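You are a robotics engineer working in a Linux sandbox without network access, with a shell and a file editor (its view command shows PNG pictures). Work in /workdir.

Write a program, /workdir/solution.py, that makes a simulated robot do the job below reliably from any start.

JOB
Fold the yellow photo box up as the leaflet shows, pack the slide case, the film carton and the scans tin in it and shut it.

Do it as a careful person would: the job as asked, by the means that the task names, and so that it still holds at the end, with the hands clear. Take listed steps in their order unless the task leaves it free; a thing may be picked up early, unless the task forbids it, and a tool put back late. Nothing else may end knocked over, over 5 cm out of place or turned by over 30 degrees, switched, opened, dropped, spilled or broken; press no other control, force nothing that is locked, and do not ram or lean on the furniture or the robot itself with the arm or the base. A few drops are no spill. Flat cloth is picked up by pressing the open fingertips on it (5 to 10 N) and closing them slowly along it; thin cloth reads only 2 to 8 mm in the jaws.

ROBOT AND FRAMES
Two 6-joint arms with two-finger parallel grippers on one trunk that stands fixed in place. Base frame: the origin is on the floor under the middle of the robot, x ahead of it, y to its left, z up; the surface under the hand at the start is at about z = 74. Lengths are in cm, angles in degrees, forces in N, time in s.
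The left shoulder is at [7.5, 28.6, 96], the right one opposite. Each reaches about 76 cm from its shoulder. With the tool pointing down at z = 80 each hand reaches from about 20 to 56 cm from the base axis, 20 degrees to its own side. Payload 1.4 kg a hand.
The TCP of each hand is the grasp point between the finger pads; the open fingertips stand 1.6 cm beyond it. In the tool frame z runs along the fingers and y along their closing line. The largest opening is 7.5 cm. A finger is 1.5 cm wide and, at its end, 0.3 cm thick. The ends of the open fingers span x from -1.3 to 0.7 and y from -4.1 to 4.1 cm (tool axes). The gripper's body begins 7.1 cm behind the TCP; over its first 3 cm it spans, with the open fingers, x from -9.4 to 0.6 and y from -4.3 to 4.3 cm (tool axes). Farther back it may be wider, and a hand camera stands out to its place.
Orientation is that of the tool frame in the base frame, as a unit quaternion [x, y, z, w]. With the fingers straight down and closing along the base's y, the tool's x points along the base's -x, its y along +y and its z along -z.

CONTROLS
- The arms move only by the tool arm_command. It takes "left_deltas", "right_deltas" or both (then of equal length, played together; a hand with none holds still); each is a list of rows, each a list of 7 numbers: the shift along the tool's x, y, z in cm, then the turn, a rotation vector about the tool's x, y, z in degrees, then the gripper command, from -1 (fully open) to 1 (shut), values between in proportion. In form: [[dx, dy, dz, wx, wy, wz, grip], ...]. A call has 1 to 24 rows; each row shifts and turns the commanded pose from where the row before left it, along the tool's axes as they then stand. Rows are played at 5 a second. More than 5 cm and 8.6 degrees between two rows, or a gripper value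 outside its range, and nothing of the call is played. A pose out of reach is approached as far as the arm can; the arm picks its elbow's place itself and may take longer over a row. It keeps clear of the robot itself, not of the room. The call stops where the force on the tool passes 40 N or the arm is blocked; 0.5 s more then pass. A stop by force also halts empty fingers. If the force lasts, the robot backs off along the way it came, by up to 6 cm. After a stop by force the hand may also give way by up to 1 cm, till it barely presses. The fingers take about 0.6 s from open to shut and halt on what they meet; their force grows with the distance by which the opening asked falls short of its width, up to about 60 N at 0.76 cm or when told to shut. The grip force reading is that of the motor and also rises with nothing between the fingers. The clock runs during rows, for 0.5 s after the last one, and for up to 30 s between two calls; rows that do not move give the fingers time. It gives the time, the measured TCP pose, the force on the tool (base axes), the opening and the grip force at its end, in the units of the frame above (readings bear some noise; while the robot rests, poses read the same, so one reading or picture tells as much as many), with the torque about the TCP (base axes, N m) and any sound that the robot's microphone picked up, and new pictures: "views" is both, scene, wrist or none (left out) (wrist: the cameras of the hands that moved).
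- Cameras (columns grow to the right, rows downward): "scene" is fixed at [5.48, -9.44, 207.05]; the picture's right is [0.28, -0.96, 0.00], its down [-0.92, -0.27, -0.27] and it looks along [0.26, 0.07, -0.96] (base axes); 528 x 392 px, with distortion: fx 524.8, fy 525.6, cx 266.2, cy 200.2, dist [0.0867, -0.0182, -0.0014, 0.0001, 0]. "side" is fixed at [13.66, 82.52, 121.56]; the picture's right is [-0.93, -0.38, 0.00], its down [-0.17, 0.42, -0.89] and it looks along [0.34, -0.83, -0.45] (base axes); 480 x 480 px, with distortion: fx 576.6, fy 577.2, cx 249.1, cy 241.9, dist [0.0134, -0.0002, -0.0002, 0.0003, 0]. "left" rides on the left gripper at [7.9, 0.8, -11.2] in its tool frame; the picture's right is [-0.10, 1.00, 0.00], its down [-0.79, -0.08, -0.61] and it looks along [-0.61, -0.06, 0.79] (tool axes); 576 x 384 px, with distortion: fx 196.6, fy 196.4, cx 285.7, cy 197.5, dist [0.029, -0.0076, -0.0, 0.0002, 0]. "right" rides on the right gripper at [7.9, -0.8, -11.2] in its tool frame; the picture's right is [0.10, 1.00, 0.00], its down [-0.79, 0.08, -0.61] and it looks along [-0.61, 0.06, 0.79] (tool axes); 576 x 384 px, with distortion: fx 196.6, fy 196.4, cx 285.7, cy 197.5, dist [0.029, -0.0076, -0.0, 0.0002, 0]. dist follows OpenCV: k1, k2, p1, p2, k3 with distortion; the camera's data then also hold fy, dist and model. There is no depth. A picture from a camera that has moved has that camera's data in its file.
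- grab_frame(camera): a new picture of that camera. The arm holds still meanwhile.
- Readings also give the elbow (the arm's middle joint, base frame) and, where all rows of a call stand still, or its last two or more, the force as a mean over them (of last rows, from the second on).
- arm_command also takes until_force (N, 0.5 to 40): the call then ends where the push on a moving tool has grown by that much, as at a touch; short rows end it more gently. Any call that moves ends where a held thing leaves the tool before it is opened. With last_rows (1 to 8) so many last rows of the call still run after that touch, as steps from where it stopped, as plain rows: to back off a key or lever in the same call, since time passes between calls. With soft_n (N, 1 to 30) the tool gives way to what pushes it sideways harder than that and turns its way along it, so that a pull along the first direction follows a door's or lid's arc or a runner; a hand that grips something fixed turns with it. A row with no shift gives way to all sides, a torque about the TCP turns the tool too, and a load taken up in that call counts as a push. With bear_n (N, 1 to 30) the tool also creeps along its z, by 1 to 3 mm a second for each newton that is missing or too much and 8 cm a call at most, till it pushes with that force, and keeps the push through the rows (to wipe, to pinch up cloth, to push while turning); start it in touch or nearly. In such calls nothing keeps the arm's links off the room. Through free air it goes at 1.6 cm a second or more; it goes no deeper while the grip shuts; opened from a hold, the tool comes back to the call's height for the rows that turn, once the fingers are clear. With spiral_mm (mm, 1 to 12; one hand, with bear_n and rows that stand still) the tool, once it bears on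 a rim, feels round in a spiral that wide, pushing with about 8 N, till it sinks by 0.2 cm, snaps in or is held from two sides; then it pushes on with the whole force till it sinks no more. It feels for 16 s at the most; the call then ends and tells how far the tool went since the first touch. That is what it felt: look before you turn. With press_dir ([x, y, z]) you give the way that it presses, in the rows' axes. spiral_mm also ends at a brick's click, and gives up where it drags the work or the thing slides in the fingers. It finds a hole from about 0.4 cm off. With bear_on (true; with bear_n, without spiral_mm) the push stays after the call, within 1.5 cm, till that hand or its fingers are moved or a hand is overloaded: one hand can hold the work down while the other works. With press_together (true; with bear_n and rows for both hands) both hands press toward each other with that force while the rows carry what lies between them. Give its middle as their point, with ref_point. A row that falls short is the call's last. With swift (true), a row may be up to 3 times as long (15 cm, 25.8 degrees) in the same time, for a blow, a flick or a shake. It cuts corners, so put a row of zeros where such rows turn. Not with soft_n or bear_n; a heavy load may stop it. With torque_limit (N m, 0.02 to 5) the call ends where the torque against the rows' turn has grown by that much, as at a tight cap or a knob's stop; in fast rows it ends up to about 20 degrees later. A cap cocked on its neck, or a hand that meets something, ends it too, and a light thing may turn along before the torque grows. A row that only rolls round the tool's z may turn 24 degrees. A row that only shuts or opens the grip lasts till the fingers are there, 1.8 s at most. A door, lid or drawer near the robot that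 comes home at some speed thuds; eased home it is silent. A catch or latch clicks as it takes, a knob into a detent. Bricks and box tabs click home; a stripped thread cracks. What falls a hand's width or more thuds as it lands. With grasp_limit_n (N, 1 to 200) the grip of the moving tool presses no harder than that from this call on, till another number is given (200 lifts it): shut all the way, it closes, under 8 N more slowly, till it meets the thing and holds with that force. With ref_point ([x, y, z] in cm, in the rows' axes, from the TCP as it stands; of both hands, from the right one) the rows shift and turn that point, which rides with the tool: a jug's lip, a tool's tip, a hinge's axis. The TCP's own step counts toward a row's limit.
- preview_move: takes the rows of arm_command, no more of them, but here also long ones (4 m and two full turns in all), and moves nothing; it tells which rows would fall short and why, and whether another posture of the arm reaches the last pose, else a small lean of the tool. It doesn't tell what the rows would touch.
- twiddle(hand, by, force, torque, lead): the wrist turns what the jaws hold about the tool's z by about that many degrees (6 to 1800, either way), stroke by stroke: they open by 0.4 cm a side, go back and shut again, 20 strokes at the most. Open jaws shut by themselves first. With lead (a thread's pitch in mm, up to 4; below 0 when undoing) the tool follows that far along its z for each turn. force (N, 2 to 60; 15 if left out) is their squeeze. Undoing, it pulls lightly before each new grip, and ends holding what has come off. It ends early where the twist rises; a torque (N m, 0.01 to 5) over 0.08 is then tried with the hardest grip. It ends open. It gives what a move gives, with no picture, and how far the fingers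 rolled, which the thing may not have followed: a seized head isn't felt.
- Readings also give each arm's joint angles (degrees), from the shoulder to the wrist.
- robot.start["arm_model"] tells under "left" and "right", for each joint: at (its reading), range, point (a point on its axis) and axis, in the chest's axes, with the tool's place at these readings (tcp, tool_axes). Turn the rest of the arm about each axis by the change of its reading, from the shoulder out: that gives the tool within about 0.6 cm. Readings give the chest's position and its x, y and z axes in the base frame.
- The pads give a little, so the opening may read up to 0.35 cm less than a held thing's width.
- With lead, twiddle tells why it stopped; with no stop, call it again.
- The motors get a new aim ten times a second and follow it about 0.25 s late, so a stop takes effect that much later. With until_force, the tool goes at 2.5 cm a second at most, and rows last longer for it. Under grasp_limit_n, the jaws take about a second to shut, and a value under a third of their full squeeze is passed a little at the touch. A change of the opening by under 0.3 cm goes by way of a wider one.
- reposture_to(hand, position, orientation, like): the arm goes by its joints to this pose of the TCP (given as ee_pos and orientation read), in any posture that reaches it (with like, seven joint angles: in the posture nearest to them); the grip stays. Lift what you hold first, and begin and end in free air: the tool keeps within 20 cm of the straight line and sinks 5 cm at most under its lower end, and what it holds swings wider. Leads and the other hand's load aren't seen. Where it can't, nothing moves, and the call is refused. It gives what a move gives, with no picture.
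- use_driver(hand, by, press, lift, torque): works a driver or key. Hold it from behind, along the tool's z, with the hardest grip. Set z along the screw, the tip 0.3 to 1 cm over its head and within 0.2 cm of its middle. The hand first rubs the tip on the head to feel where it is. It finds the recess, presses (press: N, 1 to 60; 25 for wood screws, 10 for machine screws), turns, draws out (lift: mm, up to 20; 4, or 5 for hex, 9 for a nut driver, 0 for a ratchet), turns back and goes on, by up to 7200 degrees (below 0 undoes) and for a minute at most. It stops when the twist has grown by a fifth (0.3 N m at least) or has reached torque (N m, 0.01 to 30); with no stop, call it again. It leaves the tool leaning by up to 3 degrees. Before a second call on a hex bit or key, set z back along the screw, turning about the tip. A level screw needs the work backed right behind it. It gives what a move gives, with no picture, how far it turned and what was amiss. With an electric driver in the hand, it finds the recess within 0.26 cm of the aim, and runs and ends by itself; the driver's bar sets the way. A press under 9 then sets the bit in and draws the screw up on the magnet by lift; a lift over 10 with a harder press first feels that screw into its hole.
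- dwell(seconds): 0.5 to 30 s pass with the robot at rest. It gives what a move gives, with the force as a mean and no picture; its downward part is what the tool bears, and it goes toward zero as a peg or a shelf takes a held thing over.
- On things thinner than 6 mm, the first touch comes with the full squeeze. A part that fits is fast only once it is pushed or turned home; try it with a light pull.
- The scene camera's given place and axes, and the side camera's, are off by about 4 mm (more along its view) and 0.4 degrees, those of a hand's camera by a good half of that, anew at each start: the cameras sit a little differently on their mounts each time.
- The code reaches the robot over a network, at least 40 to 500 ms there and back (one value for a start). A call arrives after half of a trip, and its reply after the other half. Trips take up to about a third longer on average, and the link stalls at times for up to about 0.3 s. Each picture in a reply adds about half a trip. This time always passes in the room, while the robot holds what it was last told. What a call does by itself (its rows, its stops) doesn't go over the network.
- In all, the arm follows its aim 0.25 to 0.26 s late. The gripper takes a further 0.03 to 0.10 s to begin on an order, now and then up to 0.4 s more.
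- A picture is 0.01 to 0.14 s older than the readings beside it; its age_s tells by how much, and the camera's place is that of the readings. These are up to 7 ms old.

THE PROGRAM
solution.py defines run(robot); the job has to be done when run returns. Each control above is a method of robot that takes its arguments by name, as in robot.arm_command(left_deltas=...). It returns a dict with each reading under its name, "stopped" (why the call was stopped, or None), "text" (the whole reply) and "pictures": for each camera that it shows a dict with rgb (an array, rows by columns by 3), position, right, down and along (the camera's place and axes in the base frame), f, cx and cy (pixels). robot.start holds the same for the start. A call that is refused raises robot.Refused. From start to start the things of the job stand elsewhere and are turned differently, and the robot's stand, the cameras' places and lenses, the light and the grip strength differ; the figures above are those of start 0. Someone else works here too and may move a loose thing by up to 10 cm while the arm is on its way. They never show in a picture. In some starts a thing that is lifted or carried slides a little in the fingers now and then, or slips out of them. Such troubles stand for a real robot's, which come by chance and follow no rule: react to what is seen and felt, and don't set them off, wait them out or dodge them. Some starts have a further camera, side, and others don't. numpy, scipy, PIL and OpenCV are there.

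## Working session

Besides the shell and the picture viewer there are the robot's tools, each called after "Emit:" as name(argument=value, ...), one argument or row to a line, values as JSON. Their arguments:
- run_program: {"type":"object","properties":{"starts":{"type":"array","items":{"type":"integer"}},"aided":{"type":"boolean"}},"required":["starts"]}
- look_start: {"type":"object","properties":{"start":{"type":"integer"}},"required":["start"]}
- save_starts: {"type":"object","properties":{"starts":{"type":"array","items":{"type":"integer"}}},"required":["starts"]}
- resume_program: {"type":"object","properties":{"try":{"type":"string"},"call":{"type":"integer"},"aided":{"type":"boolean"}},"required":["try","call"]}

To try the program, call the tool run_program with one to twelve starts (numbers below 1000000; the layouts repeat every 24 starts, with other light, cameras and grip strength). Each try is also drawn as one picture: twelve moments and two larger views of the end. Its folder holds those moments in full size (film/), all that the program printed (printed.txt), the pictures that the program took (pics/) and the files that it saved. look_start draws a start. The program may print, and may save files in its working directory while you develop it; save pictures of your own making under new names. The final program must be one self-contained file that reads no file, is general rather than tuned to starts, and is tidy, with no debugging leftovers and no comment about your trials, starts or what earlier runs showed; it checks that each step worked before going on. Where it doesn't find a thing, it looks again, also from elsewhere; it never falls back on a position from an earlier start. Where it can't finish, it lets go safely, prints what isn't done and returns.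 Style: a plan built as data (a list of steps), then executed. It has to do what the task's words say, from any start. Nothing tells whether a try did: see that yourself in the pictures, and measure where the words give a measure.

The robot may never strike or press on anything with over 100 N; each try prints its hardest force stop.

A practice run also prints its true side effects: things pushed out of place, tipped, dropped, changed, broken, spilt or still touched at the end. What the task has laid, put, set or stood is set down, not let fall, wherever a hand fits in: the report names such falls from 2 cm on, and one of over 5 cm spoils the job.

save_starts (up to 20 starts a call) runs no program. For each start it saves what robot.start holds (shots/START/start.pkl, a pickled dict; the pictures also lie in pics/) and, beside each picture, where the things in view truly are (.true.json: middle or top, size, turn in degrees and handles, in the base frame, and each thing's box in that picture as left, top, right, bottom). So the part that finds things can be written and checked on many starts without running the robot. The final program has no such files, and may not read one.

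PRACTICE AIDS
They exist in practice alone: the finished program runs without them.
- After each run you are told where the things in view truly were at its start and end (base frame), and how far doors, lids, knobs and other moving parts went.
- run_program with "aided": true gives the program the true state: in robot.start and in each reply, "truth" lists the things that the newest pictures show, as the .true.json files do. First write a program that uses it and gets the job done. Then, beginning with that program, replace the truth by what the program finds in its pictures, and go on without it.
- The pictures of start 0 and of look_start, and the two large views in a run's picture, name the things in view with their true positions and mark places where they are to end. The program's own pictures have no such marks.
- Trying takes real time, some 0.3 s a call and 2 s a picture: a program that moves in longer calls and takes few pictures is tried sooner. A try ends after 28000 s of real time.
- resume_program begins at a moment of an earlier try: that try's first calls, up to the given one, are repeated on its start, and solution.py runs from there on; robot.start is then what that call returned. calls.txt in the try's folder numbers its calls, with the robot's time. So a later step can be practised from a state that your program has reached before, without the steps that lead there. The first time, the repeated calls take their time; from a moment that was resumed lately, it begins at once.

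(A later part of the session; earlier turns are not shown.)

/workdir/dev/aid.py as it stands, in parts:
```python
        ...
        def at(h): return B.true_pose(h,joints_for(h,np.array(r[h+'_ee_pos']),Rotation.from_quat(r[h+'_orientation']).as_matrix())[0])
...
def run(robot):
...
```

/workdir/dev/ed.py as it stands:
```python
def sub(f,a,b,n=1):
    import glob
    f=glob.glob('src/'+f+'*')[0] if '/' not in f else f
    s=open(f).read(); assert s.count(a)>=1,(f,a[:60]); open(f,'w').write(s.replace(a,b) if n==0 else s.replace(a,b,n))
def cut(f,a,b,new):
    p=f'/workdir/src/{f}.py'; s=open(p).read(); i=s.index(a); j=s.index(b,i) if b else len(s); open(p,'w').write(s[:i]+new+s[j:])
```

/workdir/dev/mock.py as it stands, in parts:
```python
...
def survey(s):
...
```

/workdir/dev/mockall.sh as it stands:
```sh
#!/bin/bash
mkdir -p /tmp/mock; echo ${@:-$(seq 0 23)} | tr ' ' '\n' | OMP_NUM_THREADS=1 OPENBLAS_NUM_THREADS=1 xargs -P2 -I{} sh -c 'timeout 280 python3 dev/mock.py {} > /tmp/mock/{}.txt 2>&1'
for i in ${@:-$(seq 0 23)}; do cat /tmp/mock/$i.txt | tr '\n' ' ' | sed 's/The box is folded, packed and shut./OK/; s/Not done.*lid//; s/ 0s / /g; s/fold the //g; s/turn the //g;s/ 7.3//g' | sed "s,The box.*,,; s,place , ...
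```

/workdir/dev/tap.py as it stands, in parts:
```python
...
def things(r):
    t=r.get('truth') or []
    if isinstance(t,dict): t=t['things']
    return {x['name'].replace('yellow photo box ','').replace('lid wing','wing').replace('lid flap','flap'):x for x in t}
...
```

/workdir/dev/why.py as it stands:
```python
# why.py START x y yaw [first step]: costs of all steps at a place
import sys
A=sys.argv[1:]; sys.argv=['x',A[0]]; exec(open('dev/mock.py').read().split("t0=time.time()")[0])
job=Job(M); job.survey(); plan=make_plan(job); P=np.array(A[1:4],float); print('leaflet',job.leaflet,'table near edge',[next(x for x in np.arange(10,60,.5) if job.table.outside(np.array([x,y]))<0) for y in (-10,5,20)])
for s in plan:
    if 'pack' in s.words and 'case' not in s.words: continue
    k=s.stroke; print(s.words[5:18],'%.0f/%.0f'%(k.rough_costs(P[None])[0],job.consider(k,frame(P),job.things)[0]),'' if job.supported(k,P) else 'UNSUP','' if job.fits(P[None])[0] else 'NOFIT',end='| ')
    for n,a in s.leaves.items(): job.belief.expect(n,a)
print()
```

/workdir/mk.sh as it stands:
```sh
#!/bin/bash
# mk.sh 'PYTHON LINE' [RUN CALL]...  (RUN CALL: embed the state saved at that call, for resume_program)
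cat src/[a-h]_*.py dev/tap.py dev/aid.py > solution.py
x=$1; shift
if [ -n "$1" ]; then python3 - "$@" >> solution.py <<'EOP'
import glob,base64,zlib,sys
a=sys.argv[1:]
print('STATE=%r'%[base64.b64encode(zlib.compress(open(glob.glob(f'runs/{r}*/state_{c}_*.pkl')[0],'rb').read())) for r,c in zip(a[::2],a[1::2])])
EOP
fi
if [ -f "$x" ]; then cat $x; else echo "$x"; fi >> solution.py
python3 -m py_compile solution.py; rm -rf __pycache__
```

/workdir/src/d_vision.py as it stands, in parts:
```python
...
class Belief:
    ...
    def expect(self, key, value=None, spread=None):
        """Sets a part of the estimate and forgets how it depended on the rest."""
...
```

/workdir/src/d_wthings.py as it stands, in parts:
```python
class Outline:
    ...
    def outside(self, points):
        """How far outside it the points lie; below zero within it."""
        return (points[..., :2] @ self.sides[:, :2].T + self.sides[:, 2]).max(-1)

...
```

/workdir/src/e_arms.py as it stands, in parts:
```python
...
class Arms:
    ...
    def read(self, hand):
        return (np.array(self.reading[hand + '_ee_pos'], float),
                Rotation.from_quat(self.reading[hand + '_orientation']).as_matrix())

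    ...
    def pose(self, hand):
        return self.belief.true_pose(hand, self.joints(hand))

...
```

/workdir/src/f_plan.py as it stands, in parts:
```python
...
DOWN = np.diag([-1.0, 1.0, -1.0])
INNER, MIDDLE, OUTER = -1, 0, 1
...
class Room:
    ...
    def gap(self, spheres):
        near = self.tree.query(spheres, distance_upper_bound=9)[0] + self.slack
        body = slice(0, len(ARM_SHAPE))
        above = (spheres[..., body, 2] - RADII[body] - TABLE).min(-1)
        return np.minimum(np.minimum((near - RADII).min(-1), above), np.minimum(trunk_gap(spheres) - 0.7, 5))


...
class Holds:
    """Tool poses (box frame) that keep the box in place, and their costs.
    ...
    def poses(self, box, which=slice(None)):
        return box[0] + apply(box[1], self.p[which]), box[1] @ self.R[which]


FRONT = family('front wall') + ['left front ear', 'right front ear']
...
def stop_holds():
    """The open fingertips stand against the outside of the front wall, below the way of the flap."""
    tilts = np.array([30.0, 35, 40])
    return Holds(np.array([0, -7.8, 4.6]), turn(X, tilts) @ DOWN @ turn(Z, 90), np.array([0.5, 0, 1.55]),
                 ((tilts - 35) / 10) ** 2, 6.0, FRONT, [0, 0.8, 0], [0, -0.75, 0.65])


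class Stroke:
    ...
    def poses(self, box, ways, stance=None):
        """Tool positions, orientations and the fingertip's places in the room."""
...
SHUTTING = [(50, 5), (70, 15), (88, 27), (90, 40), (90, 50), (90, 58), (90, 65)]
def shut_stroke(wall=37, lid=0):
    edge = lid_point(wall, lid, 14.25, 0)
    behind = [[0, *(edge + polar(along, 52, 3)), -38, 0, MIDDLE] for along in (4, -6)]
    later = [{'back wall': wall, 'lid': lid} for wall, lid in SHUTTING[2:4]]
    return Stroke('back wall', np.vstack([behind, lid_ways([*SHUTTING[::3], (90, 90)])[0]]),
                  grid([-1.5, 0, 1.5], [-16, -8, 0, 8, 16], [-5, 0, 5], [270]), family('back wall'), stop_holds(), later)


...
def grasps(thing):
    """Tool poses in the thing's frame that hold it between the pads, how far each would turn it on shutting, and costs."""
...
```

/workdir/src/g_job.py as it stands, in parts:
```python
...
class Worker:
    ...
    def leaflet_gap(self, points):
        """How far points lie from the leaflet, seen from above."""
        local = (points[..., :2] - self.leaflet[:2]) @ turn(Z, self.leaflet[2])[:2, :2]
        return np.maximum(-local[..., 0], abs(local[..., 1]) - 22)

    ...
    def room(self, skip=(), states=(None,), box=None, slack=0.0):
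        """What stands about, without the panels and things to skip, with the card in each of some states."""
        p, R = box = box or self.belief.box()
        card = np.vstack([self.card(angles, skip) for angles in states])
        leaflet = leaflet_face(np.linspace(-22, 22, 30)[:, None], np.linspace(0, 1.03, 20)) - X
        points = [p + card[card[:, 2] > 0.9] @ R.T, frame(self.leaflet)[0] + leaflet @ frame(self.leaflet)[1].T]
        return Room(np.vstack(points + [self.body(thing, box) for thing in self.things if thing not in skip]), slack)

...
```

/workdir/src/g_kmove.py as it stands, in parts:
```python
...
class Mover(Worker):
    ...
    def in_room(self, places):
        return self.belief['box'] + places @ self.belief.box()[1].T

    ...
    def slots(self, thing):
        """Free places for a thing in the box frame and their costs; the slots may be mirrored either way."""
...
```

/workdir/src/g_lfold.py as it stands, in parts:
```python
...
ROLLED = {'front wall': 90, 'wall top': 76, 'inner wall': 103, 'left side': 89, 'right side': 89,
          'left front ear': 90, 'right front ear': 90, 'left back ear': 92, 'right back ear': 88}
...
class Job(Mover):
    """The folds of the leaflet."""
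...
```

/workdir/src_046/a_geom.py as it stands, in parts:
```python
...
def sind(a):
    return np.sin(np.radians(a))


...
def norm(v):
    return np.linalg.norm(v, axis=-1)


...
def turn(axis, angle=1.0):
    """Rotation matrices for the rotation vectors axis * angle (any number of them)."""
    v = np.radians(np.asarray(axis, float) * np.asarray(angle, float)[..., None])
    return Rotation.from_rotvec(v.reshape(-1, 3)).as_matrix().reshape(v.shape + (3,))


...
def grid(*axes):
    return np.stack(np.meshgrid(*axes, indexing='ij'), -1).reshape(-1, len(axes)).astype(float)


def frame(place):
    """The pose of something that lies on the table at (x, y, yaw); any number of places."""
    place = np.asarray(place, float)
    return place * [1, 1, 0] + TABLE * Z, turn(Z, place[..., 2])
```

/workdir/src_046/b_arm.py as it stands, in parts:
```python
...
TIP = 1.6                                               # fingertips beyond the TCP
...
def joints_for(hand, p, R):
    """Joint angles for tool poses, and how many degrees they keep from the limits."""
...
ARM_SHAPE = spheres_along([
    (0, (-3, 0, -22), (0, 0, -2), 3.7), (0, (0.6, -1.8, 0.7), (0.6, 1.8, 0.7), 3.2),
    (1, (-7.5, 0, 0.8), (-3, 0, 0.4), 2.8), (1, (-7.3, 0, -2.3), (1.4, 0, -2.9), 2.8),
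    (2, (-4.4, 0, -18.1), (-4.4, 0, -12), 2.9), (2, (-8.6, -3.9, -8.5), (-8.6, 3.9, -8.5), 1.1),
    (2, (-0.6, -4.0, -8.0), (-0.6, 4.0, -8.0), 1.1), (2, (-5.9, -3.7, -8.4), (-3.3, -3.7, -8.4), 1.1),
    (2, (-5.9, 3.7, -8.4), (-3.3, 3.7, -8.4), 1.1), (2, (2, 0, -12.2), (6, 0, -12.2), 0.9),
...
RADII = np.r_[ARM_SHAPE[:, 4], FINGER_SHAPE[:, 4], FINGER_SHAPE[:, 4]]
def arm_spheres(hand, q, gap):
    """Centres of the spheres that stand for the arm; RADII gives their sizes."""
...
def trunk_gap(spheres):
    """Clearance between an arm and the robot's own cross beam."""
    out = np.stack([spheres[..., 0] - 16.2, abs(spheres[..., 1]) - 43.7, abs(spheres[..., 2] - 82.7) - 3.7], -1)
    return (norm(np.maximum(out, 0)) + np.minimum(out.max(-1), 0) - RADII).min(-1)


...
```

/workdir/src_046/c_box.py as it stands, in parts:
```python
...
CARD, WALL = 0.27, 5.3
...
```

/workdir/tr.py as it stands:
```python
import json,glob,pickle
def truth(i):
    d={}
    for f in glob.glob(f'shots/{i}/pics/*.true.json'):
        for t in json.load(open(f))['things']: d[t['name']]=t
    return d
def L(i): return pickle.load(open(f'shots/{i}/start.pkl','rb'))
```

```bash
cd /workdir && for p in "36 4 0" "38 6 0" "33 4 0"; do python3 dev/why.py 21 $p | tail -n 1 | tr '|' '\n' | grep -E 'inner wall o|the lid|the back wall' | tr '\n' '|'; echo; done; sed -n '/def serves/,/def carry/p' src/g_kmove.py
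```

```text
 the back wall 1/2  | the lid inf/inf  |
 the back wall 1/2  | the lid inf/inf  |
 the back wall 1/2  | the lid inf/inf  |
    def serves(self, stroke, place, angles=None, limit=BEARABLE - 2):
        """Whether a stroke can be done well with the box at this place, once the things are out of the way."""
        return self.supported(stroke, place) and self.consider(stroke, frame(place), self.things, angles)[0] < limit

    def find_place(self, steps):
        """The place for the box that serves the longest run of the coming steps, with room for error.

        All places are rated roughly, then the best ones in full.  A flat blank is only slid a little, for one step.
        """
        here, states, gains, rated = self.belief['box'], [{}], [], []
        costs, going = norm((PLACES - here) / [20, 20, 45]) + 1.5 * norm((PLACES - MIDST) / [8, 6, 12]), self.fits(PLACES)
        if not self.raised_sides():
            steps, costs, going = steps[:1], norm((PLACES - here) / 3), going & (abs(PLACES[:, 2] - here[2]) <= 2.5)
        for k, step in enumerate(steps):
            states.append({**states[-1], **step.leaves})
            cost = np.full(len(PLACES), 25.0)
            going[going] = self.supported(step.stroke, PLACES[going]) & self.fits(PLACES[going], states[-1])
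            if going.any():
                cost[going] = np.minimum(step.stroke.rough_costs(PLACES[going]), 25)
            going &= cost < BEARABLE - 2
            steady = uniform_filter(cost.reshape([len(axis) for axis in AXES]), 3, mode='nearest').ravel()
            gains.append(going * 0.93 ** k * (4 - np.minimum(steady, 12) / 4))
        gains = np.array(gains)
        while gains[0].any():
            i = np.where(gains[0] > 0, costs - gains.sum(0), np.inf).argmin()
            if i in rated:
                return PLACES[i]
            rated.append(i)
            run, passable = 0, self.fits(np.linspace(here, PLACES[i], 6)[2:]).all()
            while (passable and run < len(steps) and gains[run, i]
                   and self.serves(steps[run].stroke, PLACES[i], states[run], BEARABLE - (4.5 if run else 2))):
                run += 1
            if run < len(steps) and gains[run, i]:
                gains[run:, norm((PLACES - PLACES[i]) / [2.5, 3.5, 7]) < 1] = 0
        raise Failed('there is no place for the box where the arms can do that')

    def relocate(self, steps):
        """Clears the things away and slides the box, so that the first of the steps is within reach."""
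        self.let_go()
        self.search([thing for thing in self.things if thing.packed is None])
        stroke, here = steps[0].stroke, self.belief['box'].copy()
        stays = self.serves(stroke, here)
        place = here if stays else self.find_place(steps)
        p, R = frame(np.linspace(here, place, 8))
        swept = p[:, None] + self.card()[::5] @ transposed(R)
        arm = self.consider(stroke, frame(place), self.things)[3].reshape(-1, 3)
        busy = cKDTree(np.vstack([*swept, arm[arm[:, 2] < TABLE + 7]])[:, :2])
        for thing in self.things:
            if thing.packed is None and busy.query(self.body(thing)[:, :2])[0].min() < 3:
                self.set_aside(thing, busy)
        for _ in range(0 if stays else 4):
            self.carry(place)
            off = (self.belief['box'] - place) / [1.5, 1.5, 5 if self.raised_sides() else np.inf]
            if norm(off) < 1 and self.serves(stroke, self.belief['box']):
                break

    def carry(self, place):
```

View /workdir/shots/22/pics/000_scene.png

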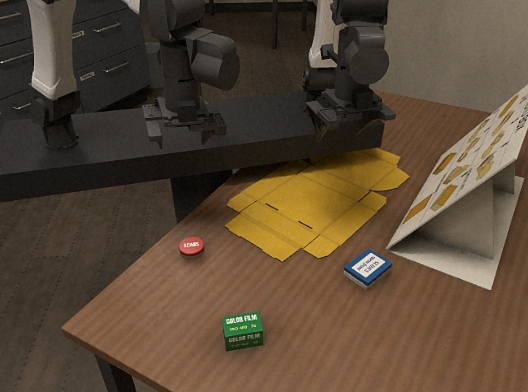

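```bash
cd /workdir && cat > /tmp/w2.py <<'E'
import sys
sys.argv=['x','22']; exec(open('dev/mock.py').read().split("t0=time.time()")[0])
job=Job(M); job.survey()
print('things',[t.place.round() for t in job.things],'leaflet',job.leaflet.round())
for y in range(40,-50,-8): print('%4d'%y,''.join('L' if job.leaflet_gap(np.array([x,y]))<0 else '#' if job.table.outside(np.array([x,y]))<0 else '.' for x in range(16,80,2)))
for n,a in {**ROLLED,'left wing':93,'right wing':93,'flap':58,'back wall':37}.items(): job.belief.expect(n,a)
h=stop_holds(); s=shut_stroke()
for P in ([36,4,0],[33,4,0],[40,4,5],[38,10,0],[38,-2,0]):
    box=frame(P); p,R=h.poses(box); q,m=joints_for('right',p,R); sp=arm_spheres('right',q,np.full(3,6.))
    print(P,m.round(),q[1].round(),trunk_gap(sp).round(1),(sp[:,:len(ARM_SHAPE),2]-RADII[:len(ARM_SHAPE)]-74).min(1).round(1))
E
python3 /tmp/w2.py
```

```text
#22 [26 21 33] things [array([ 50.,  24., -63.]), array([58., -2., 86.]), array([36., -7., 84.])] leaflet [31. 45. 44.]
  40 ###########LLLLLLLLLL#######....
  32 ###############LL#############..
  24 #############################...
  16 ############################....
   8 ###########################.....
   0 ##########################......
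  -8 ....#####################.......
 -16 ........################........
 -24 .............#######............
 -32 ................................
 -40 ................................
 -48 ................................
[36, 4, 0] [2. 2. 3.] [ 21.  32. 127.   7.  58. 116.] [14.2 14.2 14.2] [7.7 6.5 5.3]
[33, 4, 0] [-1.  0.  1.] [ 24.  28. 135.   2.  58. 118.] [11.2 11.2 11.2] [7.7 6.5 5.3]
[40, 4, 5] [11. 12. 13.] [ 18.  40. 109.  21.  56. 106.] [19.3 19.3 19.4] [7.7 6.5 5.3]
[38, 10, 0] [-6. -6. -6.] [ 29.  37. 116.   7.  60. 124.] [16.2 16.2 16.2] [7.7 6.5 5.3]
[38, -2, 0] [14. 16. 17.] [ 10.  33. 124.  16.  56. 102.] [16.2 16.2 16.2] [7.7 6.5 5.3]
```

```bash
cd /workdir && cat > /tmp/e4.py <<'E'
import sys; sys.path.insert(0,'dev')
from ed import sub,cut
sub('g_kmove',"costs = np.maximum(15 - free, 0) / 2 + norm((spots - [35, -27, 0]) / 12) + norm((spots - thing.place)[:, :2]) / 30\n            costs += 2 * (self.table.outside(spots) > -7)",
"costs = np.maximum(14 - free, 0) / 2.5 + norm((spots - [35, -27, 0]) / 16) + norm((spots - thing.place)[:, :2]) / 30\n            costs += 2 * (self.table.outside(spots) > -7) + np.maximum(norm(spots - [6, -30, 0]) - 44, 0) / 2")
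cut('f_plan','def stop_holds','class Stroke:','''def stop_holds():
    """The open fingertips stand against the outside of the front wall, below the way of the flap."""
    tilt, lean = grid([30, 35, 40], [-30, -20, -10, 0, 10, 20, 30]).T
    spots = np.outer(1.6 * abs(sind(lean)), -Z) + [0, -7.8, 4.7]
    R = turn(Y, lean) @ turn(X, tilt) @ DOWN @ turn(Z, 90)
    return Holds(spots, R, np.array([0.5, 0, 1.55]), ((tilt - 35) / 10) ** 2 + (lean / 25) ** 2, 3.2, FRONT, [0, 0.8, 0], [0, -0.75, 0.65])


''')
E
python3 /tmp/e4.py; cat > /tmp/w3.py <<'E'
import glob
exec(''.join(open(f).read() for f in sorted(glob.glob('/workdir/src/[a-h]_*.py'))))
h=stop_holds()
for P in ([36,4,0],[33,4,0],[32,4,-5],[38,10,0],[45,3,-8]):
    p,R=h.poses(frame(P)); q,m=joints_for('right',p,R); print(P,m[7:14].round())
E
python3 /tmp/w3.py
```

```text
[36, 4, 0] [4. 3. 2. 2. 3. 5. 7.]
[33, 4, 0] [ 2.  0. -0.  0.  1.  3.  5.]
[32, 4, -5] [-6. -8. -9. -8. -8. -6. -3.]
[38, 10, 0] [-2. -4. -6. -6. -6. -5. -3.]
[45, 3, -8] [ 1. -0. -1. -2. -1.  0.  2.]
```

```bash
cd /workdir && cat > /tmp/e5.py <<'E'
import sys; sys.path.insert(0,'dev')
from ed import sub,cut
cut('f_plan','def stop_holds','class Stroke:','''def foremost(R):
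    """The corner of the shut fingertips that lies farthest toward the lid, in the box's axes from the tips' middle."""
    corners = grid([-1.1, 0.6], [-0.3, 0.3], 0) @ R.T
    return corners[corners[:, 1].argmax()]


def stop_holds():
    """The shut fingertips stand against the outside of the front wall, below the way of the flap."""
    tilt, twist = grid([33, 40, 47], [0, 30, 50, 70]).T
    R = turn(X, tilt) @ DOWN @ turn(Z, twist)
    spots = np.array([[0, -7.8, 4.6] - foremost(each) for each in R])
    return Holds(spots, R, TIP * Z, ((tilt - 37) / 12) ** 2 + ((twist - 60) / 60) ** 2, 0.0, FRONT, [0, 0.8, 0], [0, -0.75, 0.65])


''')
sub('f_plan',"for wall, lid in SHUTTING[2:4]]","for wall, lid in SHUTTING[2::2]]")
cut('g_lfold',"        corners = grid([-1.3, 0.7]","        flap = np.array","        ahead = foremost(self.belief.box()[1].T @ self.arms.pose(poke.hand)[1]) @ poke.axes\n")
sub('g_lfold',"[[0, out - ahead[1], up - ahead[2], 0, 0, MIDDLE]","[[0, out - ahead[1], up - ahead[2], 0, 0, MIDDLE]")
E
python3 /tmp/e5.py;  for p in "36 4 0" "33 4 0" "45 3 -8"; do python3 dev/why.py 21 $p | tail -n 1 | tr '|' '\n' | grep -E 'inner wall o|the lid|the back wall' | tr '\n' '|'; echo; done; dev/mockall.sh 1 22 2 13 2>&1 | cut -c1-260;  ./mk.sh "VERB=True"
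```

```text
 the back wall 1/2  | the lid 1/1  |
 the back wall 1/2  | the lid 1/1  |
 the back wall 2/3  NOFIT| the lid 0/1  NOFIT|
#1 [43 8 -19] <right back ear in [38 4 -5] 9s c <left wing up [52 0 20] c <back wall up [38 6 0] c Pslr Pfir Pscr OK calls 377 sim 781 cpu 26 

#22 [26 21 33] <left side up [40 -2 10] 14s Asll[56 10] Ascl[58 20] c <roll the inner wall over the ears [34 0 -5] c Psll Pfir PscN Ascl[48 -20] PscN Ascr[48 -20] PscN Ascr[48 -20] PscN Ascr[48 -20] RECOVER Failed('the scans tin does not lie well in the box') 

#2 [40 16 10] <right front ear in [36 8 0] 18s Aslr[56 -16] Afil[56 48] DRAG scans [5 -8 0] DRAG scans [5 -8 0] DRAG scans [5 -8 0] DRAG scans [-5 8 0] RECOVER Failed('the scans tin cannot be moved out of the way') <right front ear in [36 8 0] 17s c Pslr PfiN 

#13 [36 14 22] <right side up [32 6 15] 22s Afir[40 -26] Ascr[38 -36] c <left back ear in [36 18 15] 43s c <right front ear in [34 2 15] 15s c <roll the inner wall over the ears [30 10 5] c <left wing up [31 -12 -10] Aslr[48 -34] c <back wall up [31 2 -5] c Ps
```

```bash
cd /workdir && cat > dev/dbg.py <<'E'
# dbg.py START 'step words' : runs the mock up to a step, then execs stdin with job, steps
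import sys
W=sys.argv[2]; CODE=sys.stdin.read(); sys.argv=['x',sys.argv[1]]; exec(open('dev/mock.py').read().split("t0=time.time()")[0])
_c=carry_out
def carry_out(job,steps):
    if W in steps[0].words: print(); exec(CODE,{**globals(),'job':job,'steps':steps}); sys.exit()
    _c(job,steps)
run(M)
E
python3 dev/dbg.py 22 'pack the scans' <<'E' | tail -n 9 | cut -c1-250
t=job.things[2]; print([x.packed for x in job.things],job.belief['box'])
pl,c=job.slots(t); print(pl[::12][:8,:2].round(1).tolist(),c[::12][:8].round(1))
t.place=np.array([48.,-20,0]); gp,gR,sk,gc=grasps(t); room=job.room([t],slack=.7)
for P in job.in_room(pl[::12][:3]):
    p,R=frame(P); p=p+gp@R.T+CARD*Z; R=R@gR; q,m=joints_for('right',p,R); ok=m>7; g=room.gap(arm_spheres('right',q[ok],np.full(ok.sum(),6.)))
    print(ok.sum(),np.sort(g)[::-1][:6].round(2))
E
```

```text
#22 [26 21 33] Traceback (most recent call last):
  File "/workdir/dev/dbg.py", line 8, in <module>
    run(M)
    ~~~^^^
  File "<string>", line 2094, in run
  File "/workdir/dev/dbg.py", line 6, in carry_out
    if W in steps[0].words: print(); exec(CODE,{**globals(),'job':job,'steps':steps}); sys.exit()
       ^^^^^^^^^^^^^^^^^^^
TypeError: 'in <string>' requires string as left operand, not dict
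```

```bash
cd /workdir && sed -i 's/^W=sys/WORDS_=sys/; s/if W in/if WORDS_ in/' dev/dbg.py && python3 dev/dbg.py 22 'pack the scans' <<'E' | tail -n 6 | cut -c1-250
t=job.things[2]; print([x.packed for x in job.things],job.belief['box'])
pl,c=job.slots(t); print(pl[::12][:8,:2].round(1).tolist(),c[::12][:8].round(1))
t.place=np.array([48.,-20,0]); gp,gR,sk,gc=grasps(t); room=job.room([t],slack=.7)
for P in job.in_room(pl[::12][:3]):
    p,R=frame(P); p=p+gp@R.T+CARD*Z; R=R@gR; q,m=joints_for('right',p,R); ok=m>7; g=room.gap(arm_spheres('right',q[ok],np.full(ok.sum(),6.)))
    print(ok.sum(),np.sort(g)[::-1][:6].round(2))
E
```

```text
#22 [26 21 33] <fold the left side up> place [40 -2 10] 12s Asll[56 10] Ascl[58 20] c <roll the inner wall over the ears> place [34 0 -5] 0s c Psll Pfir 
[array([  3.6,  -0.2, -90. ]), array([-3.6, -2.3, 90. ]), None] [34.  0. -5.]
[] []
```

```bash
cd /workdir && cat > /tmp/e6.py <<'E'
import sys; sys.path.insert(0,'dev')
from ed import sub,cut
cut('g_kmove','        places = grid(np.arange(-4.6','        for other in packed:\n            theirs','''        places, packed = grid(np.arange(-5, 5.05, 0.1), np.arange(-4, 4.6, 0.1), thing.slot[2]), [t for t in self.things if t.packed is not None]

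        def misplaced(thing, places, mirror):
            return norm((places - thing.slot * mirror - [0, 0.3, 0])[..., :2]) ** 2

        mirrors = grid([-1, 1], [-1, 1], 1)
        misfits = np.array([sum(misplaced(other, other.packed, mirror) for other in packed) for mirror in mirrors])
        costs = 3 * np.min([misplaced(thing, places, mirror) for mirror in mirrors[misfits < misfits.min() + 6]], 0)
        beyond = (abs(thing.at(places, thing.corners)[..., :2] - [0, 0.3]) - [6.7, 5.4]).max((1, 2))
        costs += np.where((beyond < 0.8) & (costs < 8), 12 * np.maximum(beyond, 0) ** 2, np.inf)
''')
E
python3 /tmp/e6.py; dev/mockall.sh 22 13 2>&1 | cut -c1-400;  ./mk.sh "VERB=True"
```

```text
#22 [26 21 33] <left side up [40 -2 10] 14s Asll[56 10] Ascl[58 20] c <roll the inner wall over the ears [34 0 -5] c Psll PfiN Afir[48 -20] Pfir Psclh <shut the lid [32 6 0] c OK calls 407 sim 837 cpu 33 

#13 [36 14 22] <right side up [32 6 15] 23s Afir[40 -26] Ascr[38 -36] c <left back ear in [36 18 15] 47s c <right front ear in [34 2 15] 22s c <roll the inner wall over the ears [30 10 5] c <left wing up [31 -12 -10] Aslr[48 -34] c <back wall up [31 2 -5] c Pslr Pfir Pscr OK calls 429 sim 873 cpu 111 
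```

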